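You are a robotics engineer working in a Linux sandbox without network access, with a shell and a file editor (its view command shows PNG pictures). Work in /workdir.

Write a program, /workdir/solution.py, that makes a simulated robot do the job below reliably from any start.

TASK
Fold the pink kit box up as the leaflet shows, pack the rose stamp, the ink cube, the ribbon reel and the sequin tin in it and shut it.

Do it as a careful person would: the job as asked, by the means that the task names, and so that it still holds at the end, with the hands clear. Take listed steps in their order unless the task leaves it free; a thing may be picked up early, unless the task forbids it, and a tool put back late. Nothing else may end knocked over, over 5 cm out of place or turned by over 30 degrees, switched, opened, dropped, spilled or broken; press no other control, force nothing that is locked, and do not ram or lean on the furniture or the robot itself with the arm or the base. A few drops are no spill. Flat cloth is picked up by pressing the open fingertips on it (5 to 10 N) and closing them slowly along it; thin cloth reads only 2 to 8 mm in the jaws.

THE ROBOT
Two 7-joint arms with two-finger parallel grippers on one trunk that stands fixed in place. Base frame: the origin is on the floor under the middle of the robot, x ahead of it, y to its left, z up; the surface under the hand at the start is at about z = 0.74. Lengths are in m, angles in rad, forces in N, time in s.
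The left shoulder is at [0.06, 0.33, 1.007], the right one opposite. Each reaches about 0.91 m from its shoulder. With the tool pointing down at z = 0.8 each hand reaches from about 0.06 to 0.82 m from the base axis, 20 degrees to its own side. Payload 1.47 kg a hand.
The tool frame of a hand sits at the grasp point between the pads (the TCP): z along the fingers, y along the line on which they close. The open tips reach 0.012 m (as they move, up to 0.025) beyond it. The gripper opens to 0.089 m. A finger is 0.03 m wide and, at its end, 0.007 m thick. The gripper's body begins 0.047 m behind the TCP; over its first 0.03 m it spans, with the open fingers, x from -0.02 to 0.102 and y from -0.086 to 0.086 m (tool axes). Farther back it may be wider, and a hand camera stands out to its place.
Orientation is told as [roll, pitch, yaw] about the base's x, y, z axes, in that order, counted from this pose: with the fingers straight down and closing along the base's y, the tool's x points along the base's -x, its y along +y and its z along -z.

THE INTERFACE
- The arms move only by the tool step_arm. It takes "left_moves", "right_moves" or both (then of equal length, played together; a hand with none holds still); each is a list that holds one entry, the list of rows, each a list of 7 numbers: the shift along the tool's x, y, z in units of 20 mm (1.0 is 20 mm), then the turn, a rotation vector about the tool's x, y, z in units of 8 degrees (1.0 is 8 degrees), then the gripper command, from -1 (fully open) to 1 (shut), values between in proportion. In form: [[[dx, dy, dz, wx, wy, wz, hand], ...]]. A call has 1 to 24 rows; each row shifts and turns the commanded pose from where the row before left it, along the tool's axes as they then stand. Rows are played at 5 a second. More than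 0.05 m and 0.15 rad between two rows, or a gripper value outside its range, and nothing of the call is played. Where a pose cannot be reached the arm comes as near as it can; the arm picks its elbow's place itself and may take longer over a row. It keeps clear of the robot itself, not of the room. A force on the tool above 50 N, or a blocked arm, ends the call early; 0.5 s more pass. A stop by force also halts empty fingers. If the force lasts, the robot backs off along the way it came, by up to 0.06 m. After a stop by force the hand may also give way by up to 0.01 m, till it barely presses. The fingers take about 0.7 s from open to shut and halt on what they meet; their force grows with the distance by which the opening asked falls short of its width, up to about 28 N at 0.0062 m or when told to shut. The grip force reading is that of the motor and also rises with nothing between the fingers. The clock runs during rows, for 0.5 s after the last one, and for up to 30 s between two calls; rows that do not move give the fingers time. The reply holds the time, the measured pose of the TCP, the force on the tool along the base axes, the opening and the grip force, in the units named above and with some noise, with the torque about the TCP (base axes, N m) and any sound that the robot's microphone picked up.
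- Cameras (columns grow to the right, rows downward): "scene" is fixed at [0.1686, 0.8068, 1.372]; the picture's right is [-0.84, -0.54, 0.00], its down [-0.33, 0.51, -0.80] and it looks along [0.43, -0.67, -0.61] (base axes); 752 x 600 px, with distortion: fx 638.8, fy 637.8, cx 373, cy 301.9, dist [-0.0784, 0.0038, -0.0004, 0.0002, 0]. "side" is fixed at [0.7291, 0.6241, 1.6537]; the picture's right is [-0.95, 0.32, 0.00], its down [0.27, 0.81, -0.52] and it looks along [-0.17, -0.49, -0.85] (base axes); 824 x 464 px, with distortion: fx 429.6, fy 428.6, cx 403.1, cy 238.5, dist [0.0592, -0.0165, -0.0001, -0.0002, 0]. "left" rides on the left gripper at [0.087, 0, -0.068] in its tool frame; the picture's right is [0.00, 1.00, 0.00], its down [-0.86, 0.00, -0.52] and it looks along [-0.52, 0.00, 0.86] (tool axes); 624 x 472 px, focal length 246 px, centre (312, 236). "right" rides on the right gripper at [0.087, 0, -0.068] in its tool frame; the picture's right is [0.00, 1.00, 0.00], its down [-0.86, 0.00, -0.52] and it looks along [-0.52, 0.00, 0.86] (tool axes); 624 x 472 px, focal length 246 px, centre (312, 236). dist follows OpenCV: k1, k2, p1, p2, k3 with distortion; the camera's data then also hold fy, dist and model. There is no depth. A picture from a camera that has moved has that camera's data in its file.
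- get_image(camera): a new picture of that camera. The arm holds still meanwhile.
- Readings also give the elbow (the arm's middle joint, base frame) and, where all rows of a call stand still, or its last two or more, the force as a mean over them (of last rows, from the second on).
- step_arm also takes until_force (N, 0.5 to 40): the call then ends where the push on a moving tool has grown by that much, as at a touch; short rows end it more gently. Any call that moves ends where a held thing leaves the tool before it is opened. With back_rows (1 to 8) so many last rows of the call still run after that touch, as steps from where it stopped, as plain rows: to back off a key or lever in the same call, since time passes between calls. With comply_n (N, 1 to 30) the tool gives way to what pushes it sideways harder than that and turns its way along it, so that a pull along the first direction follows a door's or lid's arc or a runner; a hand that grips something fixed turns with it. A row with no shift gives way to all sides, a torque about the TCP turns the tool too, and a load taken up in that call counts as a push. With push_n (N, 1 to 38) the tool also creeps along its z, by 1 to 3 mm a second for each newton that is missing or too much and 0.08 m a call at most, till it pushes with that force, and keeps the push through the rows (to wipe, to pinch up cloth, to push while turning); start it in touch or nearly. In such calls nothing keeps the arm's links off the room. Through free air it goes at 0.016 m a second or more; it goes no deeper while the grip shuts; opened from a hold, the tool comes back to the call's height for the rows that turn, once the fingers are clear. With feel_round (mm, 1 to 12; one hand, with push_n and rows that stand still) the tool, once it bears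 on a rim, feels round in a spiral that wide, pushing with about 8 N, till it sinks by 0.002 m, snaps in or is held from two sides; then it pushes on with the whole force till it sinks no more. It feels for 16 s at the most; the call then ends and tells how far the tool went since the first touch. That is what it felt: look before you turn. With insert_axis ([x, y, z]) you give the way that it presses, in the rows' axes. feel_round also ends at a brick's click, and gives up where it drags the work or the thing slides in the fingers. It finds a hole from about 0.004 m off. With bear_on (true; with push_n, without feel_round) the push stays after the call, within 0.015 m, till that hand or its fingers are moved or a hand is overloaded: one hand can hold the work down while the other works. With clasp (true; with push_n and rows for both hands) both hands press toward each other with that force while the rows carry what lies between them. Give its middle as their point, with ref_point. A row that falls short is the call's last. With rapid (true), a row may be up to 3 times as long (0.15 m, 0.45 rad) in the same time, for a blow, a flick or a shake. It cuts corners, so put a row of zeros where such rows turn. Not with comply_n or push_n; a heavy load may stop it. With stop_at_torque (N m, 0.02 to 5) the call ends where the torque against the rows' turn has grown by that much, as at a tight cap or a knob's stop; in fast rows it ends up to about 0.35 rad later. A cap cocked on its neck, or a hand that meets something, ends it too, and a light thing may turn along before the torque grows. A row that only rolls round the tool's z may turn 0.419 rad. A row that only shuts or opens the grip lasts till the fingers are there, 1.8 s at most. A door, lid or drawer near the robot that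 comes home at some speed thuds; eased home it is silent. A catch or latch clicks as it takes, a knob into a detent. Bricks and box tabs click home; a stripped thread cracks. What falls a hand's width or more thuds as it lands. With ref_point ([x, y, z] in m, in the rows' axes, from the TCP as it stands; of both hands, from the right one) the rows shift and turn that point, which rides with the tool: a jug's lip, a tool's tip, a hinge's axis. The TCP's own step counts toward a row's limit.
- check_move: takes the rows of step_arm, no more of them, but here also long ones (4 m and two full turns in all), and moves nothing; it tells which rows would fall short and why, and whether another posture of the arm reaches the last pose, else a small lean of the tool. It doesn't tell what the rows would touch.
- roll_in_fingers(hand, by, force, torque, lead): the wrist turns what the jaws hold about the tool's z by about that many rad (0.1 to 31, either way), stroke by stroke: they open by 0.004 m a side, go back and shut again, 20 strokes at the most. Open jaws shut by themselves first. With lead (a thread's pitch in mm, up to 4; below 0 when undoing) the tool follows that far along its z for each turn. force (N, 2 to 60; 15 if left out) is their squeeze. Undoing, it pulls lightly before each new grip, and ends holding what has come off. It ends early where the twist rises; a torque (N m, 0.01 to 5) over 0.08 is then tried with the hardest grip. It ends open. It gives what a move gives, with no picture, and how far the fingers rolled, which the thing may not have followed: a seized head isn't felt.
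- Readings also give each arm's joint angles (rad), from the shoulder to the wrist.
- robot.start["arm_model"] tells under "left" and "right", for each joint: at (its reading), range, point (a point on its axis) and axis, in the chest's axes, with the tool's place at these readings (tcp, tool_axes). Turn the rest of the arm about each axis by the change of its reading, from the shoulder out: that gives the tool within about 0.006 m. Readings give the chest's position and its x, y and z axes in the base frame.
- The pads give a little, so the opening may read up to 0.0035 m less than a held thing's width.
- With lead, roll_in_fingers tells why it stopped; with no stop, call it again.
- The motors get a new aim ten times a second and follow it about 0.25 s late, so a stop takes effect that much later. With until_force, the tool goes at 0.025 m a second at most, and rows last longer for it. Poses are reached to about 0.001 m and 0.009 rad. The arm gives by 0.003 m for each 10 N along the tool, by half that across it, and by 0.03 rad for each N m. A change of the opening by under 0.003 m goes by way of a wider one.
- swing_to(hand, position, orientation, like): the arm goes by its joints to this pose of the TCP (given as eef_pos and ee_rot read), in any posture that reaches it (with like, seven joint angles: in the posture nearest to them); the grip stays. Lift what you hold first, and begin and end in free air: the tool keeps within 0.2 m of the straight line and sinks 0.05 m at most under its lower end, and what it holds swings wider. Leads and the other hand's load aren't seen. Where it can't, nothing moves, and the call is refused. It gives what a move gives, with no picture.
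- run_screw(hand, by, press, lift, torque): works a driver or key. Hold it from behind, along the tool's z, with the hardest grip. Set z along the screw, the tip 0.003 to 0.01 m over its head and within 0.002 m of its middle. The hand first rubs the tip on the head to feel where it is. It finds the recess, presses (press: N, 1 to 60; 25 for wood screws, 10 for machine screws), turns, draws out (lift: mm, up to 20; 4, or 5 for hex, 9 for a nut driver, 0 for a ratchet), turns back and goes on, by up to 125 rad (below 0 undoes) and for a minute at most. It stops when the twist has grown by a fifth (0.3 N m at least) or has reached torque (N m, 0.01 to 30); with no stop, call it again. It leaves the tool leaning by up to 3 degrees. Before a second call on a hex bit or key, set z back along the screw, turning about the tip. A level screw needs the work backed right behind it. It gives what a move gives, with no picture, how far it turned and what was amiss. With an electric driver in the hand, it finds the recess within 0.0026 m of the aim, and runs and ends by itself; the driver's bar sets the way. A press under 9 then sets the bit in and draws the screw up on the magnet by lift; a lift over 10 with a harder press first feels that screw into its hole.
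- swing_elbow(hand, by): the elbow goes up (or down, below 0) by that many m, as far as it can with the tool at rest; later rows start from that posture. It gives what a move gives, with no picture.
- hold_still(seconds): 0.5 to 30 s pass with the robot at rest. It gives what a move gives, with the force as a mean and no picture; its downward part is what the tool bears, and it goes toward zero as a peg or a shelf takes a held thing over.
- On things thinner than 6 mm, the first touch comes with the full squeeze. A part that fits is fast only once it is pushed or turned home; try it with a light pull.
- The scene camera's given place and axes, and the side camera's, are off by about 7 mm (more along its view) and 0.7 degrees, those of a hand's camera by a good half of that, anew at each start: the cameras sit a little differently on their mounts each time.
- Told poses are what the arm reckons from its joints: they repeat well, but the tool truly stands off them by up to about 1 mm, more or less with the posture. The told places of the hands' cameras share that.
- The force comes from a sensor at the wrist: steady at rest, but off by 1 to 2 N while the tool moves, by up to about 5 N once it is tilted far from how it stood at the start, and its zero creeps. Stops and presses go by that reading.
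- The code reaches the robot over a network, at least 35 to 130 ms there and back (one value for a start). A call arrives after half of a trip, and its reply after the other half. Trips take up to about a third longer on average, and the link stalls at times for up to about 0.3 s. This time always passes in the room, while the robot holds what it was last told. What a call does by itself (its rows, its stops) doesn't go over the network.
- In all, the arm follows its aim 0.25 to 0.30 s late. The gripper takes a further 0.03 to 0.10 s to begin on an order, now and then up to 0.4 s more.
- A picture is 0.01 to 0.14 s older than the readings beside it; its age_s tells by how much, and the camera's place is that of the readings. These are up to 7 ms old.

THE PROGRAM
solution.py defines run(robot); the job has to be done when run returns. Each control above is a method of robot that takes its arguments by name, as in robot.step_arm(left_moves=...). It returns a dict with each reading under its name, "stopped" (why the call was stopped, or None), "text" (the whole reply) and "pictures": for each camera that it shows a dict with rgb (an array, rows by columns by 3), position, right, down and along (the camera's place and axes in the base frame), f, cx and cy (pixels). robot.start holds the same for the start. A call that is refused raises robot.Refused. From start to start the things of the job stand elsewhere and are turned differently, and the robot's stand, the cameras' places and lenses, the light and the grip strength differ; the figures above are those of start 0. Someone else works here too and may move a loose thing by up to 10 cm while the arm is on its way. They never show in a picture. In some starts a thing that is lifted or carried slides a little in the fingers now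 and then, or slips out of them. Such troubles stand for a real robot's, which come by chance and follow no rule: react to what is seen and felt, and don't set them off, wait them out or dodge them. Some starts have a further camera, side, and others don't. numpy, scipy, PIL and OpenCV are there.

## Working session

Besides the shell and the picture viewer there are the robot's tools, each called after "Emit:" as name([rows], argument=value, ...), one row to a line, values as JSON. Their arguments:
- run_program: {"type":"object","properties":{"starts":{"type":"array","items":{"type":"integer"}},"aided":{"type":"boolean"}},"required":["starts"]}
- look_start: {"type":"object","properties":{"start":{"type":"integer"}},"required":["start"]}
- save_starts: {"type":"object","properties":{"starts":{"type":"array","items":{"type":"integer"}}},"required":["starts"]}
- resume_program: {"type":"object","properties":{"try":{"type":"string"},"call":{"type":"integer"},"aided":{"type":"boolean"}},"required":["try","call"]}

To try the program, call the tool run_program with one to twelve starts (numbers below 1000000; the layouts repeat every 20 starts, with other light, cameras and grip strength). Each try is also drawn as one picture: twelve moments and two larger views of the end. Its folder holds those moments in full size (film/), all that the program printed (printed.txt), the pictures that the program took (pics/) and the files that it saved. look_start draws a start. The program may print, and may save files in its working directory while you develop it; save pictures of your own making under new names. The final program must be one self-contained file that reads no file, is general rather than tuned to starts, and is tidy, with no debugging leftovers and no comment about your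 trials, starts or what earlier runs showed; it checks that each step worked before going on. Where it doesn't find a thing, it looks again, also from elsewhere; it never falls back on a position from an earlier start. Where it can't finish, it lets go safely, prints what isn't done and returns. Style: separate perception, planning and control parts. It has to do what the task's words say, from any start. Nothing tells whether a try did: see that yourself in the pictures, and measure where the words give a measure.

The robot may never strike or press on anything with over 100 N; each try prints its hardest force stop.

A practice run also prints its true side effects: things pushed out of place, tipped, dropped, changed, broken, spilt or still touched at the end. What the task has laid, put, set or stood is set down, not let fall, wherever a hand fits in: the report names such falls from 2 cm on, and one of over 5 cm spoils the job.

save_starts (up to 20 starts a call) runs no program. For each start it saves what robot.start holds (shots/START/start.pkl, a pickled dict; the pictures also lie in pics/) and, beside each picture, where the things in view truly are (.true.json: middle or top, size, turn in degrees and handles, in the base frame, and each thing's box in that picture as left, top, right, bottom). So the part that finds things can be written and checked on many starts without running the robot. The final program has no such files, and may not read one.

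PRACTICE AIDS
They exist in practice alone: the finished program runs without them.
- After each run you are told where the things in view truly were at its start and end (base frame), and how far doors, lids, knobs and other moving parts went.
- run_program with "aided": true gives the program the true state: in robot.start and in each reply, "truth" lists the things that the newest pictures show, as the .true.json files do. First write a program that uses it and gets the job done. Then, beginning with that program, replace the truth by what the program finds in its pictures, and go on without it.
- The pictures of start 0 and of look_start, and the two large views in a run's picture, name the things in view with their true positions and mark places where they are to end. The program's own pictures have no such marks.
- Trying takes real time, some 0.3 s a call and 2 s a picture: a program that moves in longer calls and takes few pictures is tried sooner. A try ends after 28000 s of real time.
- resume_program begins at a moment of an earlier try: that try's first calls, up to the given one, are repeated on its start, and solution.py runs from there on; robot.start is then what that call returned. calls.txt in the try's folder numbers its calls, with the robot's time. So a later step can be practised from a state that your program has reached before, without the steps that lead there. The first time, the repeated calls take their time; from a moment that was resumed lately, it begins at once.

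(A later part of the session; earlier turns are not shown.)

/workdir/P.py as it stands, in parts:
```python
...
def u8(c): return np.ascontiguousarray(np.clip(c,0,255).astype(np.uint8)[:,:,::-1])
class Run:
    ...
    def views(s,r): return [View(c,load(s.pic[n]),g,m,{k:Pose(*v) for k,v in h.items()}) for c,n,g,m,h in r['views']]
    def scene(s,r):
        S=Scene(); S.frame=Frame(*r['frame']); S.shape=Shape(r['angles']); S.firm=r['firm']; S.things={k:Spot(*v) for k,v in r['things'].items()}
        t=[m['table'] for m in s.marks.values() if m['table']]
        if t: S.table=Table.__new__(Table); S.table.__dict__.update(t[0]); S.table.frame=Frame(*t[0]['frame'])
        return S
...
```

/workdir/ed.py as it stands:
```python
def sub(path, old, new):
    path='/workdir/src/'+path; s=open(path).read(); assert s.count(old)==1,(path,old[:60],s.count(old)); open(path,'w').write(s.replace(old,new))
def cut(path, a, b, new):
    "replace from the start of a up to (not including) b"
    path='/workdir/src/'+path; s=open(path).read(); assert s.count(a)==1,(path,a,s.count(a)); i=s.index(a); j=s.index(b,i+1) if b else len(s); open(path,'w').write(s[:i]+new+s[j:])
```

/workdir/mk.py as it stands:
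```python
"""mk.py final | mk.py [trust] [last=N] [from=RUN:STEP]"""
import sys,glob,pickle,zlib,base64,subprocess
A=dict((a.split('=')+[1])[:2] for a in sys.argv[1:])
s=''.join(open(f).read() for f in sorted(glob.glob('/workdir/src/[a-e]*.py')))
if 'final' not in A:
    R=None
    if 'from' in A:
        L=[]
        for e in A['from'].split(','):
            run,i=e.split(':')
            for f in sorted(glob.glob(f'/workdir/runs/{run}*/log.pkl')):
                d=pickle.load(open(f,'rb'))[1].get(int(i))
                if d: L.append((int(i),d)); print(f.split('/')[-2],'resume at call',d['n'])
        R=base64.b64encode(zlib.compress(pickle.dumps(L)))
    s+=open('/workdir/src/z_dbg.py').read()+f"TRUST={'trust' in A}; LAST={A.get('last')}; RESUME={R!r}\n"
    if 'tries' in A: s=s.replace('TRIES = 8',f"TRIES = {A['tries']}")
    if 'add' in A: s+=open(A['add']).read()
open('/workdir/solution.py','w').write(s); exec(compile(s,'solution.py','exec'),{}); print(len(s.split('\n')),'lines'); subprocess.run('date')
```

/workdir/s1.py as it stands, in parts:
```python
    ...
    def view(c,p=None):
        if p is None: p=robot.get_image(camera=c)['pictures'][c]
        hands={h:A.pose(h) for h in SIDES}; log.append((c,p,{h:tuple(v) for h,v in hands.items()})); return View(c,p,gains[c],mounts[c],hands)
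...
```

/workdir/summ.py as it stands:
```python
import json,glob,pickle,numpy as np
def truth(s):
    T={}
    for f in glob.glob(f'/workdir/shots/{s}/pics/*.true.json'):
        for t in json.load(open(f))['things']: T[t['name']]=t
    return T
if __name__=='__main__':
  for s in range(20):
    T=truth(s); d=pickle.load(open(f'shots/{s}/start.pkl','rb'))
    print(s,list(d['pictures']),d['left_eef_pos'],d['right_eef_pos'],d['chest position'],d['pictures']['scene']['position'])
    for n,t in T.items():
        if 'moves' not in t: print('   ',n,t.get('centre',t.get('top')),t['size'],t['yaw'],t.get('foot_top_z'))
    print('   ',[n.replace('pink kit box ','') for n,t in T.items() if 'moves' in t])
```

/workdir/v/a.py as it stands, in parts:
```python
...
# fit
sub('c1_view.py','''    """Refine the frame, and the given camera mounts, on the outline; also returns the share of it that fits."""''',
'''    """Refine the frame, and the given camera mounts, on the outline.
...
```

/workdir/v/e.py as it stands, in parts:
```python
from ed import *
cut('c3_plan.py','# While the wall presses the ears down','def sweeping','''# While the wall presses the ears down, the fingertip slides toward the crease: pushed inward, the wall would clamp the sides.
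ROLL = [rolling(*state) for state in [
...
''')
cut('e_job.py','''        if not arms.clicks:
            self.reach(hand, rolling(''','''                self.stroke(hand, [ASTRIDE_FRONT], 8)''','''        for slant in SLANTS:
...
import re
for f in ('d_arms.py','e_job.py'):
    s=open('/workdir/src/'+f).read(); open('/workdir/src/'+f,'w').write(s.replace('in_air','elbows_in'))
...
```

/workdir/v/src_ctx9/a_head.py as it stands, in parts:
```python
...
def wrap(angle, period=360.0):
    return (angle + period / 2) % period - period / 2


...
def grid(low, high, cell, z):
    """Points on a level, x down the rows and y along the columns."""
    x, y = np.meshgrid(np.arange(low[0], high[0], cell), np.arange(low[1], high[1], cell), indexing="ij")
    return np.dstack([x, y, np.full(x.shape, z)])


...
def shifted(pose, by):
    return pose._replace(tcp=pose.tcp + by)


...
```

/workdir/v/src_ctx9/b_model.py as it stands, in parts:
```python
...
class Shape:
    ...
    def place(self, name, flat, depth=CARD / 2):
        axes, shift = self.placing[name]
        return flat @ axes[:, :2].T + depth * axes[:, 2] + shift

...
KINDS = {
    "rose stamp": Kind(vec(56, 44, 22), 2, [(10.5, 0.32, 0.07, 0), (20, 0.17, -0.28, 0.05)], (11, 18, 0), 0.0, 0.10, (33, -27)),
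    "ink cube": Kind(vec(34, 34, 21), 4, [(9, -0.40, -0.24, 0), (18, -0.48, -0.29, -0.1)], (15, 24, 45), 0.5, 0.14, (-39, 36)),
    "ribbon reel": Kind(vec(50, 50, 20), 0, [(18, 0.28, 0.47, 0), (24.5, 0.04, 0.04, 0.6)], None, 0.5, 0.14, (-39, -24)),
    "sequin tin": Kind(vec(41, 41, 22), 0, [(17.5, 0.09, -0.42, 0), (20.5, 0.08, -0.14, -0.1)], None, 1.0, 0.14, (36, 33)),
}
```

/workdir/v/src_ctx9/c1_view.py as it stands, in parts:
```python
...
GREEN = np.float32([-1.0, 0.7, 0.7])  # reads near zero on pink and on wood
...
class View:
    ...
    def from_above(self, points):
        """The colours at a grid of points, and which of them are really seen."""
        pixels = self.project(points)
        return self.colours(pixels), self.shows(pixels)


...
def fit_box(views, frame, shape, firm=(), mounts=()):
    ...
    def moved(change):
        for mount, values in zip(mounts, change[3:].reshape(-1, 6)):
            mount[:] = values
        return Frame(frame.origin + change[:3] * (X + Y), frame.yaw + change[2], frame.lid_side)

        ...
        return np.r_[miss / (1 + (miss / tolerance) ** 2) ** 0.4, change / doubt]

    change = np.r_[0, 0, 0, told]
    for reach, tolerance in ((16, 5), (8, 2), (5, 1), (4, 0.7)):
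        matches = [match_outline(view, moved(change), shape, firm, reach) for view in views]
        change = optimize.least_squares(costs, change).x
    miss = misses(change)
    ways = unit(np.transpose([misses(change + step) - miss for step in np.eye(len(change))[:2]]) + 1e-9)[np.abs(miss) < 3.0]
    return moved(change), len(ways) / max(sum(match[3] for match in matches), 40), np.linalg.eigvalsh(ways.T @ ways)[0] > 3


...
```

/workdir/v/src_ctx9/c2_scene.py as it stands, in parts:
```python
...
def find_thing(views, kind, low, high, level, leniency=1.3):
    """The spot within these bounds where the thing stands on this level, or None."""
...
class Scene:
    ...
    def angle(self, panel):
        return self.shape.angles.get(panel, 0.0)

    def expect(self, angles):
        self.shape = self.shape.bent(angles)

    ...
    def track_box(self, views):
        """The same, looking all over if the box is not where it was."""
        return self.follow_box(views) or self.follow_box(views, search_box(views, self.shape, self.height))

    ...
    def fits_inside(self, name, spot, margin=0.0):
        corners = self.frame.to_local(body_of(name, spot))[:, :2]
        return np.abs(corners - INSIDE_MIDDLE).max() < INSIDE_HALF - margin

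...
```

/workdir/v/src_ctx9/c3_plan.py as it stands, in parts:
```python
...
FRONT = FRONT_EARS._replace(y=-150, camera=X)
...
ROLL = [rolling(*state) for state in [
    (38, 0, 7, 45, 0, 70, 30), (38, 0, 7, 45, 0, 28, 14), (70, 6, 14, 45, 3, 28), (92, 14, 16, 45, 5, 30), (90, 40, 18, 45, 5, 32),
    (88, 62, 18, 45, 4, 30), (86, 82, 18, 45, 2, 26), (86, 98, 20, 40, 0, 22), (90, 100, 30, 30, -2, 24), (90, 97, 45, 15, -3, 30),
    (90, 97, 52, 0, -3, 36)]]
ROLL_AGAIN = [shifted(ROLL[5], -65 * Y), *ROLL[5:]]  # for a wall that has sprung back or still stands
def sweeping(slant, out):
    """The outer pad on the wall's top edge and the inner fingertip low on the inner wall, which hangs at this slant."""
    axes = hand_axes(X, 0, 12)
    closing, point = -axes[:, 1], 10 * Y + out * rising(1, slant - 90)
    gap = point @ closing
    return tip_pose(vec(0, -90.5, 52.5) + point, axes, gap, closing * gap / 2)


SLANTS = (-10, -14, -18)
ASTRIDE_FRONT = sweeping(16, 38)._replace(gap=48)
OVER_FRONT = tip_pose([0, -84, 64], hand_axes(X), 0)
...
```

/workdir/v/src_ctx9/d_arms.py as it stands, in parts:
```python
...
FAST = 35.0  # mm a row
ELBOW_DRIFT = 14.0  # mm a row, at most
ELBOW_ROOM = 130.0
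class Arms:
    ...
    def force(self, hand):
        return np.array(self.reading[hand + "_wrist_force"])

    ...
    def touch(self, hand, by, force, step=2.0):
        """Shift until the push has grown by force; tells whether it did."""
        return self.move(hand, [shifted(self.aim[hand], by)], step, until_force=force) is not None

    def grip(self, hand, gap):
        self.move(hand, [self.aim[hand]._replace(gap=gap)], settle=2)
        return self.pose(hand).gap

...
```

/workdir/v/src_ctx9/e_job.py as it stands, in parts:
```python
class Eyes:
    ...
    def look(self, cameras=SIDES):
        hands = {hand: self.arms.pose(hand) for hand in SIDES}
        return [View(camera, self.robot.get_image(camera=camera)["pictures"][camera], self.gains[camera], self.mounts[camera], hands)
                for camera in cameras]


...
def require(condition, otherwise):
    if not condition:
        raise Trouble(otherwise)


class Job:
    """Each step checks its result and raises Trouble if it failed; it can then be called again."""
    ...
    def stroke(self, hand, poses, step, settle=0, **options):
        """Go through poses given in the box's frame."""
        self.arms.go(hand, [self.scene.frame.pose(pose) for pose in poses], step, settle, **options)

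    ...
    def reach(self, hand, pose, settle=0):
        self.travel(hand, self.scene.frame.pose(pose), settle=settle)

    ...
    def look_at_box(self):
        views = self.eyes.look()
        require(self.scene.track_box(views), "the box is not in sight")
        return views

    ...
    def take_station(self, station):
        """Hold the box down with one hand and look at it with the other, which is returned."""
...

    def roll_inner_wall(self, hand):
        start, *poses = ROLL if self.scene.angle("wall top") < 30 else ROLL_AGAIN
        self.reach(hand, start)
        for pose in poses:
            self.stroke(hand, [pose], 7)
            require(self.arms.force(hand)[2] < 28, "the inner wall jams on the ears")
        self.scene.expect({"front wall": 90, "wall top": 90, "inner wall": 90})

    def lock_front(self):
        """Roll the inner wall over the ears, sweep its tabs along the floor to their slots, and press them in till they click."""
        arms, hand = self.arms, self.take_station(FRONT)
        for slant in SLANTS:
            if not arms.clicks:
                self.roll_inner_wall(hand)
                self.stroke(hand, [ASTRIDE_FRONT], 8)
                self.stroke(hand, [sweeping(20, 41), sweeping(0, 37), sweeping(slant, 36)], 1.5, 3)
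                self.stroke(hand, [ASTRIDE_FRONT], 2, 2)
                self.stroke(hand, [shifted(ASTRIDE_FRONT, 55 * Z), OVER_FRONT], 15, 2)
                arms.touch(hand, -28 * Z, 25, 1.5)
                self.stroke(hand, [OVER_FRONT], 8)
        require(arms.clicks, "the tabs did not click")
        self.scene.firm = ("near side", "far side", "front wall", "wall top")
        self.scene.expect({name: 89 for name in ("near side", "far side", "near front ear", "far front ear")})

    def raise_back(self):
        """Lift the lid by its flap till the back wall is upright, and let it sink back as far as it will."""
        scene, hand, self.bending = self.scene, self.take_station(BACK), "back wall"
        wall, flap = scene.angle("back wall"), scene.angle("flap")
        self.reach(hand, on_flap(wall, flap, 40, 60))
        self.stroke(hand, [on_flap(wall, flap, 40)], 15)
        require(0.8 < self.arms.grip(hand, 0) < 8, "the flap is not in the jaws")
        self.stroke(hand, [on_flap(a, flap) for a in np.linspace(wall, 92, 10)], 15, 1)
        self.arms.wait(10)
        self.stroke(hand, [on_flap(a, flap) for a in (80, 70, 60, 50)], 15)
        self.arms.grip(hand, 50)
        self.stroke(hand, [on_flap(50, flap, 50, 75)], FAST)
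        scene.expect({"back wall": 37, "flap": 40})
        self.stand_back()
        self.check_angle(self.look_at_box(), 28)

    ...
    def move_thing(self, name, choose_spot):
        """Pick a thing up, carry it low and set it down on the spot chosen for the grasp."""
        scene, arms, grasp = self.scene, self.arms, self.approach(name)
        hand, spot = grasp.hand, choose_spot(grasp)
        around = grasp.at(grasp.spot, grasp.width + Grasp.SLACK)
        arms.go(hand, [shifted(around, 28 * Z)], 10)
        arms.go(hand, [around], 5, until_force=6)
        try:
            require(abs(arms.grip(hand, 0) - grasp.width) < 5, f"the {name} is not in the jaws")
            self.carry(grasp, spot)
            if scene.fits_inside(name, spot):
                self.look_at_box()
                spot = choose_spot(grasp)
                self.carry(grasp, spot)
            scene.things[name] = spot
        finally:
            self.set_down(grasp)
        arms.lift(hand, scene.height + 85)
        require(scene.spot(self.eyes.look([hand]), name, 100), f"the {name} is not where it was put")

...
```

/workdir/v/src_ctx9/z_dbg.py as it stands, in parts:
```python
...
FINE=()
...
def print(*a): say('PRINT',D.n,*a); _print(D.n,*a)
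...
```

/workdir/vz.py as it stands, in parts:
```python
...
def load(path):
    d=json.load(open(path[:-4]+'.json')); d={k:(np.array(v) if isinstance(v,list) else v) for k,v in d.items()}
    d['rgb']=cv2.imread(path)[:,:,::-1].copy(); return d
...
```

```bash
cd /workdir; grep -E '^ ?(27[5-9]|28[0-2]|29[5-7]|309|35[0-9]|36[0-9]) ' runs/061_start75/elbow.txt | sed -E 's/ l .* r / r /' ; grep -E '^ (35[0-9]|36[0-9]) ' runs/061_start75/log.txt | cut -c1-140
```

```text
275 step_arm r 441.7,-142.5,862.0 yaw 180 el 107.9,-304.1,1300.1 q -1.9,-0.0,2.4,2.4,0.0,0.8,0.4
278 step_arm r 442.2,-193.2,837.0 yaw -180 el 139.1,-288.1,1290.9 q -2.1,-0.2,2.1,2.5,1.2,1.1,-0.9
279 step_arm r 441.6,-217.7,820.3 yaw -180 el 158.0,-272.1,1281.8 q -2.2,-0.3,2.1,2.4,1.2,1.1,-1.0
280 step_arm r 441.3,-176.7,801.7 yaw -180 el 163.8,-249.0,1273.9 q -2.1,-0.3,2.2,2.4,1.3,1.1,-1.0
281 step_arm r 441.3,-128.7,834.9 yaw -180 el 134.9,-272.0,1289.0 q -2.0,-0.2,2.2,2.4,1.3,1.0,-0.8
282 step_arm r 441.6,-95.2,831.4 yaw -180 el 135.1,-257.1,1286.0 q -2.0,-0.2,2.2,2.4,1.4,0.9,-0.8
295 step_arm r 441.0,-78.0,827.1 yaw 180 el 81.9,-175.0,1260.1 q -1.4,-0.5,1.9,2.2,0.6,0.8,0.1
296 step_arm r 440.7,-149.4,798.3 yaw -180 el 160.0,-226.9,1268.0 q -2.0,-0.4,2.1,2.4,1.4,1.1,-1.0
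297 step_arm r 440.7,-85.8,798.8 yaw 180 el 148.8,-213.2,1266.0 q -1.9,-0.4,2.2,2.4,1.5,1.0,-0.9
309 step_arm r 441.1,-148.3,798.9 yaw -180 el 159.0,-220.1,1264.9 q -2.0,-0.4,2.1,2.4,1.5,1.2,-1.0
350 step_arm r 438.7,-144.7,861.6 yaw 180 el 59.1,-199.8,1275.0 q -1.1,-0.4,1.6,2.3,0.6,0.9,0.0
351 step_arm r 444.8,-274.5,949.7 yaw 90 el 41.9,-138.1,1234.2 q -1.2,-0.8,1.1,2.3,0.7,1.3,1.1
352 step_arm r 447.0,-320.3,980.9 yaw 90 el 54.9,-149.8,1244.0 q -1.3,-0.7,1.1,2.3,0.6,1.3,1.1
355 step_arm r 438.8,-153.8,868.2 yaw 180 el 62.0,-218.9,1282.9 q -1.1,-0.4,1.5,2.4,0.5,0.9,0.1
356 step_arm r 438.0,-145.2,861.7 yaw 180 el 63.0,-212.9,1280.9 q -1.1,-0.4,1.6,2.4,0.5,0.9,0.1
357 step_arm r 438.0,-145.1,861.7 yaw 180 el 63.0,-212.9,1280.9 q -1.1,-0.4,1.6,2.4,0.5,0.9,0.1
358 step_arm r 438.1,-145.2,861.7 yaw 180 el 63.0,-212.9,1280.9 q -1.1,-0.4,1.6,2.4,0.5,0.9,0.1
359 step_arm r 437.7,-145.2,861.9 yaw 180 el 63.0,-212.9,1280.9 q -1.1,-0.4,1.6,2.4,0.5,0.9,0.1
360 step_arm r 437.7,-145.1,861.9 yaw 180 el 63.0,-212.9,1280.9 q -1.1,-0.4,1.6,2.4,0.5,0.9,0.1
361 step_arm r 437.7,-145.1,861.9 yaw 180 el 63.0,-212.9,1280.9 q -1.1,-0.4,1.6,2.4,0.5,0.9,0.1
362 step_arm r 438.3,-145.6,861.3 yaw 180 el 64.0,-212.9,1281.0 q -1.1,-0.4,1.6,2.4,0.5,0.9,0.1
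365 step_arm r 439.3,-177.8,817.0 yaw 180 el 154.1,-429.0,1272.1 q -1.2,0.4,1.3,2.5,0.8,0.6,-0.6
366 swing_to r 439.0,-178.3,817.2 yaw 180 el 150.8,-384.9,1285.0 q -1.0,0.2,1.1,2.5,1.0,0.7,-0.8
367 step_arm r 439.3,-177.4,865.5 yaw 180 el 108.9,-321.9,1300.0 q -1.1,-0.0,1.1,2.5,1.1,0.9,-0.7
368 step_arm r 439.5,-177.3,865.5 yaw 180 el 110.0,-323.0,1300.1 q -1.1,-0.0,1.1,2.5,1.1,0.9,-0.7
369 step_arm r 439.5,-177.2,865.4 yaw 180 el 110.0,-323.0,1300.1 q -1.1,-0.0,1.1,2.5,1.1,0.9,-0.7
 350 travel_both/travel l 4.0,314.6,228.5 g88.8/0 F0.4,0.1,0.9  
 351 travel_both/travel r 7.1,-279.8,197.8 g88.8/0 F0.2,0.1,-0.2  
 352 travel_both/travel r 9.5,-325.6,229.0 g88.8/0 F0.1,0.4,-0.5  
 355 travel_both/travel r 0.1,-159.0,116.3 g88.8/0 F0.2,0.2,-0.5  
 356 travel_both/travel r -0.7,-150.4,109.8 g88.8/0 F0.2,0.0,-0.3  
 357 travel_both/travel l -0.1,42.1,78.6 g59.9/0 F0.2,0.2,1.1  
 358 lock_front/take_station l 0.6,41.9,10.5 g59.9/0 F0.5,0.2,0.8  
 359 take_station/bear_down l -0.5,41.7,9.1 g63.2/9 F-1.2,-2.8,26.9  
 360 take_station/bear_down l -0.8,41.6,8.9 g64.0/12 F-2.0,1.6,32.4  
 361 take_station/bear_down l -1.1,41.9,8.9 g64.5/13 F-0.0,0.7,32.4  
 362 reach/travel r -0.4,-150.8,109.4 g88.8/0 F0.4,0.1,-0.5  
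 365 reach/travel r 0.9,-143.8,61.1 g50.5/0 F-0.0,0.4,-0.5  
 366 SWING right 150.8,-384.9,1285.0 off -0.3,-0.5,0.2
 367 let_go/lift r 0.9,-143.4,109.5 g50.5/0 F0.2,0.2,-0.5 b443,5,0 
 368 let_go/lift r 1.1,-143.3,109.6 g50.5/0 F-0.0,0.3,-0.4  
 369 let_go/lift l 7.3,62.1,123.2 g59.7/0 F0.3,0.3,0.8  
```

```bash
cd /workdir
cat > x2.py <<'E'
SLANTS=(4,-8,-12); FINE=("WT","IW"); ELBOW_DRIFT=24.
def lock_front(self):
        arms, hand = self.arms, self.take_station(FRONT)
        for slant in SLANTS:
            if not arms.clicks:
                self.roll_inner_wall(hand)
                self.scene.expect({"front wall": 50, "wall top": 45, "inner wall": 63})
                self.stroke(hand, [ASTRIDE_FRONT], 8)
                self.stroke(hand, [sweeping(20, 41), sweeping(0, 37), sweeping(slant, 36)], 1.5, 3)
                if slant<0:
                    for out in (38,40,43): self.stroke(hand, [sweeping(slant, out)], 1.5, 1)
                arms.grip(hand, 45)
                self.stroke(hand, [shifted(ASTRIDE_FRONT, 65 * Z), shifted(OVER_FRONT, 20*Z)], 15, 3)
                self.stroke(hand, [OVER_FRONT], 8,2)
                arms.touch(hand, -28 * Z, 25, 1.5)
                self.stroke(hand, [OVER_FRONT], 8)
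        require(arms.clicks, "the tabs did not click")
Job.lock_front=lock_front
E
./py mk.py from=059_start75:9 last=10 tries=1 add=x2.py
```

```text
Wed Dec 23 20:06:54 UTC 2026
059_start75 resume at call 274
1760 lines
```

Emit:
resume_program(try="059_start75", call=274, aided=true)

```text
start 75: the program ran to its end; ended at 546 s after 44 calls; force stops 0; side effects: kit box is still touched; picture: runs/062_start75/film.png
truly, at the start (base frame, m): pink kit box middle [0.497, 0.007, 0.741], turned -17.0 degrees; rose stamp middle [0.668, -0.41, 0.751], turned 106.0 degrees; pink kit box inside top [0.498, 0.008, 0.743], turned -17.0 degrees; ink cube middle [0.62, 0.405, 0.75], turned -169.0 degrees; ribbon reel middle [0.455, -0.281, 0.75], turned 141.0 degrees; sequin tin middle [0.562, 0.425, 0.751], turned 178.0 degrees; pink kit box left lid wing middle [0.467, 0.253, 0.741], turned to 0.0 degrees (shut 90.0, open 0.0); pink kit box left back ear middle [0.425, 0.148, 0.741], turned to 0.0 degrees (shut 90.0, open 0.0); pink kit box lid middle [0.561, 0.222, 0.741], turned to 0.0 degrees (shut 90.0, open 0.0); pink kit box inner wall middle [0.448, -0.158, 0.741], turned to -0.0 degrees (shut 90.0, open 0.0); pink kit box lid flap middle [0.591, 0.322, 0.741], turned to 0.0 degrees (shut 90.0, open 0.0); pink kit box wall top middle [0.456, -0.131, 0.741], turned to -0.0 degrees (shut 90.0, open 0.0); pink kit box back wall middle [0.53, 0.117, 0.741], turned to -0.0 degrees (shut 90.0, open 0.0); pink kit box front wall middle [0.465, -0.103, 0.741], turned to -0.0 degrees (shut 90.0, open 0.0); pink kit box left front ear middle [0.36, -0.072, 0.741], turned to -0.0 degrees (shut 90.0, open 0.0); pink kit box right front ear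 middle [0.57, -0.135, 0.741], turned to -0.0 degrees (shut 90.0, open 0.0)
truly, at the end (base frame, m): pink kit box middle [0.441, 0.007, 0.741], turned 0.0 degrees; rose stamp middle [0.668, -0.41, 0.751], turned 106.0 degrees; pink kit box inside top [0.441, 0.008, 0.743], turned 0.0 degrees; ink cube middle [0.62, 0.405, 0.75], turned -169.0 degrees; ribbon reel middle [0.454, -0.336, 0.75], turned 140.0 degrees; sequin tin middle [0.562, 0.425, 0.751], turned 178.0 degrees; pink kit box wall top middle [0.441, -0.079, 0.793], turned to 85.5 degrees (shut 90.0, open 0.0); pink kit box inner wall middle [0.441, -0.076, 0.768], turned to 93.6 degrees (shut 90.0, open 0.0); pink kit box front wall middle [0.441, -0.083, 0.767], turned to 89.4 degrees (shut 90.0, open 0.0); pink kit box left back ear middle [0.385, 0.096, 0.767], turned to 83.8 degrees (shut 90.0, open 0.0); pink kit box back wall middle [0.441, 0.121, 0.742], turned to 0.4 degrees (shut 90.0, open 0.0); pink kit box right back ear middle [0.497, 0.096, 0.767], turned to 83.0 degrees (shut 90.0, open 0.0); pink kit box left front ear middle [0.386, -0.079, 0.767], turned to 89.6 degrees (shut 90.0, open 0.0); pink kit box right front ear middle [0.496, -0.079, 0.768], turned to 89.6 degrees (shut 90.0, open 0.0); pink kit box left side middle [0.357, 0.007, 0.767], turned to 89.0 degrees (shut 90.0, open 0.0); pink kit box right side middle [0.526, 0.006, 0.767], turned to 89.0 degrees (shut 90.0, open 0.0)
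truly, parts that move: pink kit box left lid wing turns from 90 (shut) to 0 (open) degrees: 0 at the start, 0 to 0 on the way, 0 at the end; pink kit box left back ear turns from 90 (shut) to 0 (open) degrees: 0 at the start, 0 to 83.8 on the way, 83.8 at the end; pink kit box lid turns from 90 (shut) to 0 (open) degrees: 0 at the start, 0 to 0 on the way, 0 at the end; pink kit box inner wall turns from 90 (shut) to 0 (open) degrees: -0 at the start, -0 to 109.3 on the way, 93.6 at the end; pink kit box lid flap turns from 90 (shut) to 0 (open) degrees: 0 at the start, 0 to 0 on the way, 0 at the end; pink kit box wall top turns from 90 (shut) to 0 (open) degrees: -0 at the start, -0 to 93.8 on the way, 85.5 at the end; pink kit box back wall turns from 90 (shut) to 0 (open) degrees: -0 at the start, -0 to 0.4 on the way, 0.4 at the end; pink kit box front wall turns from 90 (shut) to 0 (open) degrees: -0 at the start, -0 to 90.7 on the way, 89.4 at the end
318 DONE t 546
```

```bash
cd /workdir; ./lg $(ls runs | tail -1) 9 10
```

```text
STEP 9 roll the inner wall over and lock it call 274 t 0
F278 q0.85* err 1.5,0.8,-0.1 
 283 roll_inner_wall r 0.5,-166.1,44.4 g0.0/22 F0.2,0.5,0.0  
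 284 roll_inner_wall r 1.1,-116.5,76.9 g11.9/0 F0.1,-0.4,-0.2  IW=14.9 WT=4.4 FW=71 LFE=87 RFE=86
 285 roll_inner_wall r 0.8,-84.0,73.6 g28.1/0 F0.6,-1.6,-0.2  IW=21.3 WT=9.5 FW=90 LFE=90 RFE=91
 286 roll_inner_wall r 1.2,-77.4,59.7 g47.5/1 F-0.1,-1.3,3.1  IW=32.1 WT=22.4 LFE=92
 287 roll_inner_wall r 0.9,-73.4,47.9 g52.4/3 F0.4,1.7,4.4  IW=33.5 WT=40.3 RFE=94
 288 roll_inner_wall r 1.6,-74.6,39.0 g45.9/2 F-0.2,1.6,4.6  IW=33.2 WT=62.6 FW=87 LFE=91 RFE=92
 289 roll_inner_wall r 1.4,-77.0,34.9 g35.1/3 F0.5,0.8,3.7  IW=54.5 WT=64.1 LFE=89 RFE=89
 290 roll_inner_wall r 1.5,-75.6,31.1 g31.3/3 F-0.8,-1.3,5.3  IW=57.1 WT=73.6 FW=89 LS=88 RS=88 LFE=92 RFE=92
 291 roll_inner_wall r 0.9,-75.6,26.8 g28.4/2 F0.3,-0.6,3.2  IW=54.9 WT=85.6 LS=89 RS=89
 292 roll_inner_wall r 0.8,-76.0,22.9 g27.5/2 F-0.1,-1.3,3.3  IW=53.6 WT=93.8 LFE=90 RFE=90
 293 lock_front r 0.2,-80.6,21.2 g48.9/1 F-0.9,2.0,1.2  IW=52.6
 294 lock_front r 0.9,-84.1,19.1 g23.5/9 F0.1,3.9,1.0  IW=90.9 WT=76.3
 295 grip r 0.5,-84.0,21.3 g45.6/1 F-0.1,1.6,0.9  IW=75.5 WT=76.8 FW=88
 296 lock_front r 0.7,-82.8,82.9 g0.0/22 F0.0,0.2,-0.2  IW=48.2 WT=51.3 FW=51 LFE=86 RFE=86
 297 lock_front r 0.6,-82.6,63.2 g0.0/22 F0.4,0.2,0.4  IW=52.5 WT=57.0
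 298 touch r 1.3,-80.4,54.6 g0.0/22 F-1.2,0.5,3.7  IW=61.9 WT=58.6 LFE=87 RFE=87
 299 lock_front r -0.3,-86.4,62.3 g0.0/22 F0.2,-0.0,0.1  IW=52.8 WT=56.7 LFE=86 RFE=86
 302 roll_inner_wall r -0.0,-79.7,44.3 g51.3/1 F-0.0,-2.0,0.1  IW=48.7 WT=52.0 FW=71 LS=87 RS=87 LFE=88 RFE=88
 303 roll_inner_wall r -0.4,-79.0,36.2 g44.3/1 F0.4,0.9,1.1  IW=53.6 WT=59.4 FW=74
 304 roll_inner_wall r -0.4,-79.8,34.6 g36.7/6 F0.0,4.4,3.5  IW=74.7 WT=47.8 FW=78 LS=89 RS=89
 305 roll_inner_wall r -0.4,-79.1,32.7 g32.4/5 F-3.8,0.7,10.5  IW=85.7 WT=45.1 FW=82 LFE=89 RFE=89
 306 roll_inner_wall r -0.5,-77.6,26.5 g28.4/4 F-0.3,2.4,1.4  IW=80.7 WT=63.6 FW=86
  [306] stopped in row 2 (right hand): the held thing left the tool; the commanded pose is now the measured one
 307 roll_inner_wall r -0.6,-78.0,25.9 g27.5/2 F-0.2,3.0,1.5  IW=81.0 WT=65.1
 308 roll_inner_wall r -0.3,-78.6,22.9 g27.3/2 F0.4,0.7,0.2  IW=75.9 WT=75.9 FW=88
 309 lock_front r -0.8,-84.1,21.3 g47.5/0 F0.0,1.3,0.7  IW=76.3 WT=75.3
 310 lock_front r -0.3,-89.0,18.1 g15.7/9 F1.0,6.4,-0.4  IW=109.3 WT=70.8 FW=90
 311 lock_front r -0.3,-89.1,18.1 g15.7/9 F-0.2,5.8,2.2  
 312 lock_front r -0.3,-89.0,18.0 g15.7/9 F-2.7,6.2,6.7  IW=108.5 WT=71.7
 313 lock_front r 0.7,-89.0,15.3 g15.9/7 F-1.8,5.8,8.8  IW=101.5 WT=78.9
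 314 grip r 0.8,-88.6,17.0 g44.8/0 F0.1,0.1,-0.5  IW=100.0
 315 lock_front r 0.1,-84.8,83.7 g0.0/20 F0.2,0.4,-0.5  
 316 lock_front r 0.1,-84.9,63.8 g0.0/21 F0.0,0.1,-0.3  
 317 touch r 0.2,-84.2,54.6 g0.0/21 F-0.5,0.6,1.2  IW=93.6 WT=85.5
  [317] heard: click, click
 318 lock_front r -0.4,-84.9,62.9 g0.0/21 F0.1,0.5,-0.6  
PRINT 318 DONE t 546
```

```bash
cd /workdir && cat > e1.py <<'E'
from ed import *
cut('e_job.py','    def roll_inner_wall','    def raise_back','''    def roll_inner_wall(self, hand):
        """Roll it over the ears and down; unless its tabs catch, it springs back halfway."""
        start, *poses = ROLL if self.scene.angle("wall top") < 30 else ROLL_AGAIN
        self.reach(hand, start)
        for pose in poses:
            self.stroke(hand, [pose], 7)
            require(self.arms.force(hand)[2] < 28, "the inner wall jams on the ears")
        self.scene.expect({"front wall": 50, "wall top": 48, "inner wall": 58})

    def seat_tabs(self, hand, slant):
        """Sweep the tabs along the floor, drag them down into their slots, and press on the wall's top."""
        self.stroke(hand, [ASTRIDE_FRONT], 8)
        self.stroke(hand, [sweeping(20, 41), sweeping(0, 37), *[sweeping(slant, out) for out in (36, 36, 36, 43)]], 1.5, 1)
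        self.arms.grip(hand, 45)
        self.stroke(hand, [shifted(ASTRIDE_FRONT, 65 * Z), shifted(OVER_FRONT, 20 * Z)], 15, 3)
        self.stroke(hand, [OVER_FRONT], 8, 2)
        self.arms.touch(hand, -28 * Z, 25, 1.5)
        self.stroke(hand, [OVER_FRONT], 8)

    def lock_front(self):
        hand = self.take_station(FRONT)
        for slant in SLANTS:
            if not self.arms.clicks:
                self.roll_inner_wall(hand)
                self.seat_tabs(hand, slant)
        require(self.arms.clicks, "the tabs did not click")
        self.scene.firm = ("near side", "far side", "front wall", "wall top")
        self.scene.expect(dict.fromkeys([*self.scene.firm, "inner wall", "near front ear", "far front ear"], 89.5))

''')
sub('c3_plan.py','SLANTS = (-10, -14, -18)','SLANTS = (-8, -12, -16)')
sub('d_arms.py','ELBOW_DRIFT = 14.0','ELBOW_DRIFT = 24.0')
E
./py e1.py
cat > v/jumps.py <<'E'
import glob,pickle,numpy as np,sys
for d in sorted(glob.glob('/workdir/runs/*/log.pkl')):
    if len(sys.argv)>1 and d.split('/')[-2]<sys.argv[1]: continue
    log,marks=pickle.load(open(d,'rb'))
    last={}; out=[]
    for r in log:
        for n,t in r['T'].items():
            if n in('pink kit box','rose stamp','ink cube','ribbon reel','sequin tin'):
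                c=1000*np.array(t['centre'][:2])
                if n in last and np.linalg.norm(c-last[n][0])>12:
                    b=1000*np.array(r['T']['pink kit box']['centre'][:2])
                    st=max([i for i,m in marks.items() if m['n']<=r['n']])
                    if n=='pink kit box' or np.abs(c-b).max()>80: out.append(f"{n.split()[-1]} s{st} c{last[n][2]}-{r['n']} {np.linalg.norm(c-last[n][0]):.0f}mm {t['yaw']-last[n][1]:.0f}d")
                last[n]=(c,t['yaw'],r['n'])
    if out: print(d.split('/')[-2],'|'.join(out))
E
./py v/jumps.py
```

```text
044_start45 cube s1 c33-42 210mm -1d|box s1 c50-57 61mm 14d|box s1 c61-68 16mm 7d|box s2 c72-79 12mm 3d
044_start47 cube s1 c33-42 78mm -1d|box s1 c50-57 59mm -2d
047_start40 stamp s1 c33-42 31mm 7d|box s2 c50-59 74mm 2d
047_start43 box s2 c34-43 34mm -2d
047_start49 cube s1 c34-43 32mm 1d|box s2 c51-60 42mm 7d
047_start50 cube s1 c33-42 27mm 0d|box s2 c50-59 109mm -12d
047_start57 cube s1 c33-42 57mm -2d|box s2 c51-60 129mm 353d
047_start59 stamp s1 c33-42 163mm 2d|cube s1 c49-58 27mm 2d|box s2 c66-75 129mm 0d|cube s16 c339-358 47mm 6d
057_start63 box s2 c34-43 32mm -2d
057_start69 cube s1 c34-43 31mm 1d|box s2 c51-60 42mm 7d
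057_start70 cube s1 c33-42 26mm -1d|box s2 c50-59 110mm -12d
057_start73 stamp s1 c33-42 42mm -4d|box s1 c50-69 134mm -28d
057_start77 cube s1 c30-33 76mm 0d|cube s1 c36-45 18mm 1d|box s2 c54-63 131mm 353d
059_start61 stamp s1 c63-72 97mm 4d|box s2 c83-92 67mm -28d
059_start64 stamp s1 c65-74 73mm 6d|tin s1 c82-91 217mm 0d|box s2 c100-109 105mm 11d
059_start74 stamp s1 c74-83 21mm 0d|reel s1 c104-113 49mm -1d|box s1 c129-139 80mm 18d|box s2 c145-157 18mm 1d
059_start75 reel s1 c71-80 55mm -1d|box s2 c91-104 59mm 18d|box s8 c215-248 18mm 0d
059_start88 tin s1 c64-75 301mm -61d|box s2 c84-93 85mm 8d|stamp s14 c334-359 116mm 52d|stamp s14 c359-363 74mm 0d|stamp s14 c369-395 222mm -330d
059_start97 cube s1 c69-78 57mm -2d|box s2 c88-98 129mm 353d
```

```bash
cd /workdir && cat v/fitv.py; for r in runs/059_start{61,64,74,88,97}; do echo $r $(sed -n '/^STEP 13 /,$p' $r/log.txt | grep ^FIT | awk '{print $2":"$4}'); done
```

```text
from P import *
def show(R,r,name='v/a.png',frame=None):
    V=R.views(r); S=R.scene(r); f,q=fit_box(V,frame or S.frame,S.shape,S.firm); ims=[]
    for v in V:
        im=u8(v.rgb)
        for names,highest in (([n for n in PANELS if n not in S.firm],2*CARD),(["floor",*S.firm],np.inf)):
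            p,px,nr,oc=visible_edges(v,f,S.shape,names,6)
            for a in px[~oc&(p[:,2]<highest)]: cv2.circle(im,tuple(int(round(x)) for x in a),2,(255,0,0),-1)
        p,fo,nr,n=match_outline(v,f,S.shape,S.firm,4)
        for a in fo: cv2.circle(im,tuple(int(round(x)) for x in a),1,(0,255,0),-1)
        print(len(fo),n); ims.append(im)
    cv2.imwrite(name,np.vstack([np.hstack(ims[i:i+2]) for i in range(0,len(ims),2)])); print(q)
if __name__=='__main__':
    R=Run(sys.argv[1]); show(R,R.at(int(sys.argv[2]),'track'))
runs/059_start61 315:q0.88 323:q0.86 339:q0.99 350:q0.99 371:q0.99 391:q0.99 412:q0.98 426:q1.00 433:q0.80
runs/059_start64 329:q0.91 336:q0.55 353:q0.99 365:q0.99 386:q0.98 409:q1.00 434:q0.97 455:q1.00 463:q0.83
runs/059_start74 402:q0.94 409:q0.78 430:q0.99 453:q0.99 478:q0.99 503:q0.90 529:q0.98 550:q1.00 559:q0.91
runs/059_start88 306:q0.90 313:q0.79 330:q0.99 359:q0.99 395:q0.99 405:q0.98 424:q0.99 442:q0.57 442:q0.57 468:q0.99 480:q0.99 495:q1.00 501:q0.84
runs/059_start97 322:q0.92 328:q0.88 344:q1.00 356:q0.98 376:q0.80* 394:q0.99 413:q1.00 423:q1.00 429:q0.94
```

```bash
cd /workdir && sed -i 's/f,q=fit_box(V,frame/f,q,_=fit_box(V,frame/' v/fitv.py && ./py v/fitv.py 059_start88 442
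```

```text
9 9
14 14
0.575
```

View /workdir/v/a.png

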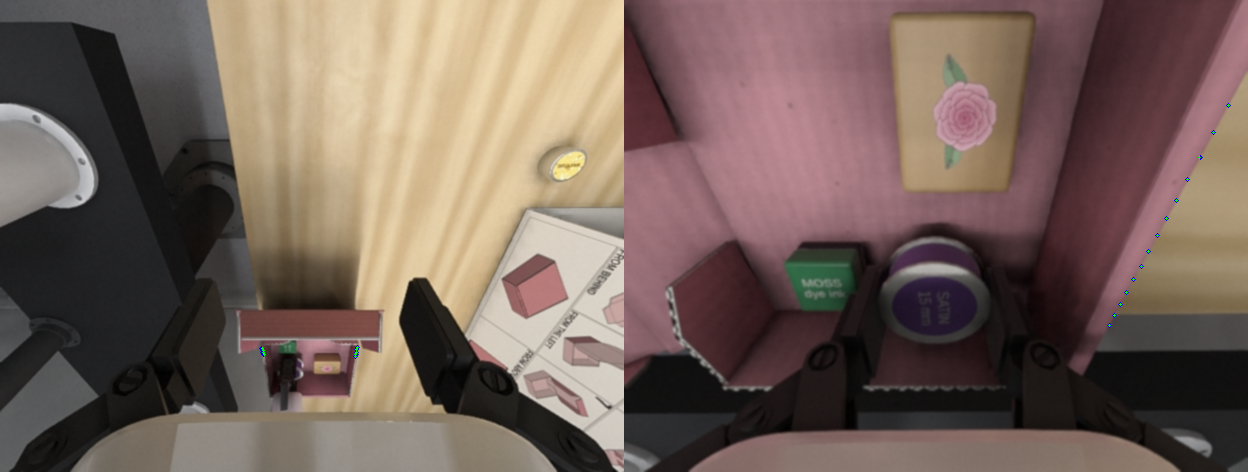

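```bash
cd /workdir && cat > e1.py <<'E'
from ed import *
sub('c1_view.py','''    return moved(change), len(ways) / max(sum(match[3] for match in matches), 40), np.linalg.eigvalsh(ways.T @ ways)[0] > 3
''','''    fixed = len(ways) > 27 and np.linalg.eigvalsh(ways.T @ ways)[0] > 3
    return moved(change), len(ways) / max(sum(match[3] for match in matches), 25), fixed
''')
sub('e_job.py','''            if scene.fits_inside(name, spot):
                self.look_at_box()
                spot''','''            if scene.fits_inside(name, spot) and scene.track_box(self.eyes.look()):
                spot''')
E
./py e1.py; grep -h "SPOT.*rose stamp" runs/05[79]*/log.txt | awk '{print $NF}' | sort -n | uniq -c | tr '\n' ';'; echo; grep -h "SPOT.*ink cube" runs/05[79]*/log.txt | awk '{print $NF}' | sort -n | uniq -c | tr '\n' ';'; echo; grep "SPOT.*rose stamp" runs/0[45][79]*/log.txt | awk '$NF>3||$NF<-3' | cut -c1-100
```

```text
      1 -9;      3 -8;      1 -5;      2 -4;      2 -3;      3 -2;      8 -1;     10 -0;     18 0;     29 no;     13 1;      6 2;      3 3;      4 4;      1 5;      1 7;      2 8;      1 9;      1 10;
      1 -3;      7 -2;     16 -1;     24 -0;     22 0;     19 no;     13 1;      2 2;      1 3;
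runs/047_start40/log.txt:SPOT 33 rose stamp 633.5,-253.0 err 0.5,3.0 7
runs/047_start40/log.txt:SPOT 42 rose stamp 658.5,-271.0 err 0.5,3.0 8
runs/047_start43/log.txt:SPOT 30 rose stamp no
runs/047_start43/log.txt:SPOT 43 rose stamp no
runs/047_start49/log.txt:SPOT 31 rose stamp 811.5,-183.5 err -1.5,0.5 5
runs/047_start49/log.txt:SPOT 47 rose stamp 812.0,-183.5 err -1.0,0.5 4
runs/047_start49/log.txt:SPOT 60 rose stamp 811.5,-183.0 err -1.5,1.0 5
runs/047_start50/log.txt:SPOT 30 rose stamp no
runs/047_start50/log.txt:SPOT 46 rose stamp no
runs/047_start50/log.txt:SPOT 59 rose stamp no
runs/047_start57/log.txt:SPOT 30 rose stamp no
runs/047_start57/log.txt:SPOT 47 rose stamp no
runs/047_start57/log.txt:SPOT 60 rose stamp no
runs/047_start59/log.txt:SPOT 46 rose stamp no
runs/047_start59/log.txt:SPOT 62 rose stamp no
runs/047_start59/log.txt:SPOT 75 rose stamp no
runs/057_start63/log.txt:SPOT 30 rose stamp no
runs/057_start63/log.txt:SPOT 43 rose stamp no
runs/057_start63/log.txt:SPOT 283 rose stamp 610.5,-367.0 err 0.5,3.0 4
runs/057_start68/log.txt:SPOT 30 rose stamp no
runs/057_start68/log.txt:SPOT 55 rose stamp no
runs/057_start68/log.txt:SPOT 80 rose stamp no
runs/057_start69/log.txt:SPOT 31 rose stamp 807.0,-181.5 err -6.0,2.5 10
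runs/057_start69/log.txt:SPOT 47 rose stamp 807.5,-181.5 err -5.5,2.5 8
runs/057_start69/log.txt:SPOT 60 rose stamp no
runs/057_start69/log.txt:SPOT 332 rose stamp no
runs/057_start70/log.txt:SPOT 30 rose stamp no
runs/057_start70/log.txt:SPOT 46 rose stamp no
runs/057_start70/log.txt:SPOT 59 rose stamp no
runs/057_start70/log.txt:SPOT 311 rose stamp 527.4,-109.5 err -0.6,1.5 -9
runs/057_start73/log.txt:SPOT 30 rose stamp no
runs/057_start73/log.txt:SPOT 33 rose stamp 469.5,-373.5 err -1.5,-0.5 -4
runs/057_start73/log.txt:SPOT 46 rose stamp no
runs/057_start73/log.txt:SPOT 73 rose stamp no
runs/057_start73/log.txt:SPOT 86 rose stamp no
runs/057_start73/log.txt:SPOT 99 rose stamp no
runs/057_start73/log.txt:SPOT 112 rose stamp no
runs/057_start77/log.txt:SPOT 30 rose stamp no
runs/057_start77/log.txt:SPOT 50 rose stamp no
runs/057_start77/log.txt:SPOT 63 rose stamp no
runs/057_start77/log.txt:SPOT 303 rose stamp 539.5,-428.0 err -1.5,0.0 -4
runs/059_start61/log.txt:SPOT 63 rose stamp 582.0,-244.5 err 1.0,1.5 4
runs/059_start64/log.txt:SPOT 65 rose stamp 511.5,-238.5 err 0.5,1.5 5
runs/059_start64/log.txt:SPOT 74 rose stamp 500.5,-311.0 err -0.5,1.0 4
runs/059_start64/log.txt:SPOT 359 rose stamp 500.5,-311.0 err -0.5,1.0 4
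runs/059_start75/log.txt:SPOT 66 rose stamp no
runs/059_start75/log.txt:SPOT 86 rose stamp no
runs/059_start75/log.txt:SPOT 104 rose stamp no
runs/059_start88/log.txt:SPOT 59 rose stamp no
runs/059_start88/log.txt:SPOT 80 rose stamp no
runs/059_start88/log.txt:SPOT 93 rose stamp no
runs/059_start88/log.txt:SPOT 334 rose stamp 704.5,-247.5 err -3.5,0.5 -8
runs/059_start88/log.txt:SPOT 363 rose stamp 642.5,-302.5 err -1.5,-2.5 9
runs/059_start88/log.txt:SPOT 366 rose stamp 643.0,-301.5 err -1.0,-1.5 -8
runs/059_start88/log.txt:SPOT 369 rose stamp 641.5,-300.5 err -2.5,-0.5 -8
runs/059_start88/log.txt:SPOT 395 rose stamp no
runs/059_start88/log.txt:SPOT 399 rose stamp 425.5,-249.0 err -2.5,-2.0 7
runs/059_start88/log.txt:SPOT 411 rose stamp 427.0,-95.8 err -2.0,-1.8 8
runs/059_start97/log.txt:SPOT 66 rose stamp no
runs/059_start97/log.txt:SPOT 84 rose stamp no
runs/059_start97/log.txt:SPOT 98 rose stamp no
runs/059_start97/log.txt:SPOT 349 rose stamp 540.0,-427.5 err -1.0,0.5 -5
```

```bash
cd /workdir && cat > v/yaw.py <<'E'
from P import *
import P
def turn2(view, kind, top, inner=None, outer=None, thr=0.0):
    i, o, offset = kind.green
    inner=inner or i; outer=outer or o
    around = grid((-outer, -outer), (outer + 0.1, outer + 0.1), 0.5, 0.0)
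    green = (view.from_above(top + around)[0] @ GREEN)
    around = around @ (1, 1j, 0)
    ring = (np.abs(around) > inner) & (np.abs(around) < outer)
    green=(green-thr*np.median(green[ring])).clip(0)*ring
    phase = np.angle(np.sum(green * np.exp(1j * kind.symmetry * np.angle(around))))/kind.symmetry
    ways=np.exp(1j*(phase+2*np.pi*np.arange(kind.symmetry)/kind.symmetry))
    tot=0
    for w in ways:
        m=green*(np.abs(np.angle(around/w))<np.pi/4)+1e-9
        tot+=(m*around).sum()/m.sum()/w
    return np.degrees(phase)-offset, np.angle(tot,deg=True)-offset
E={}
ims=[]
for d in sorted(glob.glob('/workdir/runs/0[45][79]*/log.pkl')):
    R=Run(d.split('/')[-2])
    for r in R.log:
        if r['kind']=='spot' and r['args'][0] in('rose stamp','ink cube') and len(r['views'])<=2 and r['args'][0] in r['T']:
            name=r['args'][0]; k=KINDS[name]; t=r['T'][name]; c=1000*np.array(t['centre']); lev=c[2]-k.size[2]/2
            try: V=R.views(r)
            except KeyError: continue
            for v in V:
                s=find_thing([v],k,c-40,c+40,lev)
                if s is None or np.linalg.norm(s.place[:2]-c[:2])>8: continue
                top=s.place+k.size[2]*Z
                ys=[s.yaw,turn2(v,k,top)[1],*turn2(v,k,top,thr=1),*turn2(v,k,top,9,20,thr=1)] if k.symmetry==2 else [s.yaw,turn2(v,k,top)[1],*turn2(v,k,top,thr=1)]
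                e=wrap(np.array(ys)-t['yaw'],360/k.symmetry); E.setdefault(name,[]).append(e)
                if k.symmetry==2 and abs(e[0])>5:
                    print(d.split('/')[-2],r['n'],e); ims.append(u8(v.from_above(grid(top-40,top+40,0.4,top[2]))[0][:200,:200]))
for n,e in E.items(): e=np.array(e); print(n,len(e),'mean',e.mean(0),'sd',e.std(0),'max',np.abs(e).max(0))
ims+=[ims[0]*0]*(-len(ims)%5)
cv2.imwrite('v/a.png',np.vstack([np.hstack(ims[i:i+5]) for i in range(0,len(ims),5)]))
E
./py v/yaw.py
```

```text
047_start40 33 [ 7.02 20.78  7.86 20.21  8.08 20.17]
047_start40 42 [ 7.72 13.99  8.88 12.71 10.72 13.19]
047_start49 31 [ 5.22 47.29  6.57 46.66  1.68 51.1 ]
057_start69 31 [10.18 41.81 11.3  41.    2.23 48.06]
057_start69 47 [ 8.52 42.39 10.19 41.96  2.98 48.09]
057_start70 311 [-8.2  10.35 -8.66 10.34 -9.91  9.81]
057_start73 431 [ 5.87 -4.22  7.24 -5.54  7.06 -3.59]
059_start64 65 [ 5.26 10.48  5.42  9.57  5.96  9.69]
059_start88 334 [-8.29 81.26 -7.51 85.64 -9.55 84.9 ]
059_start88 363 [ 9.8  18.31 10.88 17.51 13.04 17.34]
059_start88 366 [-6.99 35.18 -7.13 35.29 -9.17 33.64]
059_start88 369 [ -7.54  31.14  -6.78  31.14 -10.19  32.01]
059_start88 399 [  7.56 -10.09   7.22  -9.73   7.41  -8.98]
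059_start88 411 [ 8.53 -5.85  9.34 -6.63 10.52 -6.68]
rose stamp 76 mean [ 0.82 12.71  1.07 10.52  0.7  10.67] sd [ 3.78 37.47  4.23 38.3   4.2  38.64] max [10.18 88.02 11.3  89.21 13.04 88.93]
ink cube 91 mean [  0.53  -5.22  -0.1  -10.08] sd [ 4.73 31.48  1.44 30.16] max [43.55 45.   10.   44.98]
```

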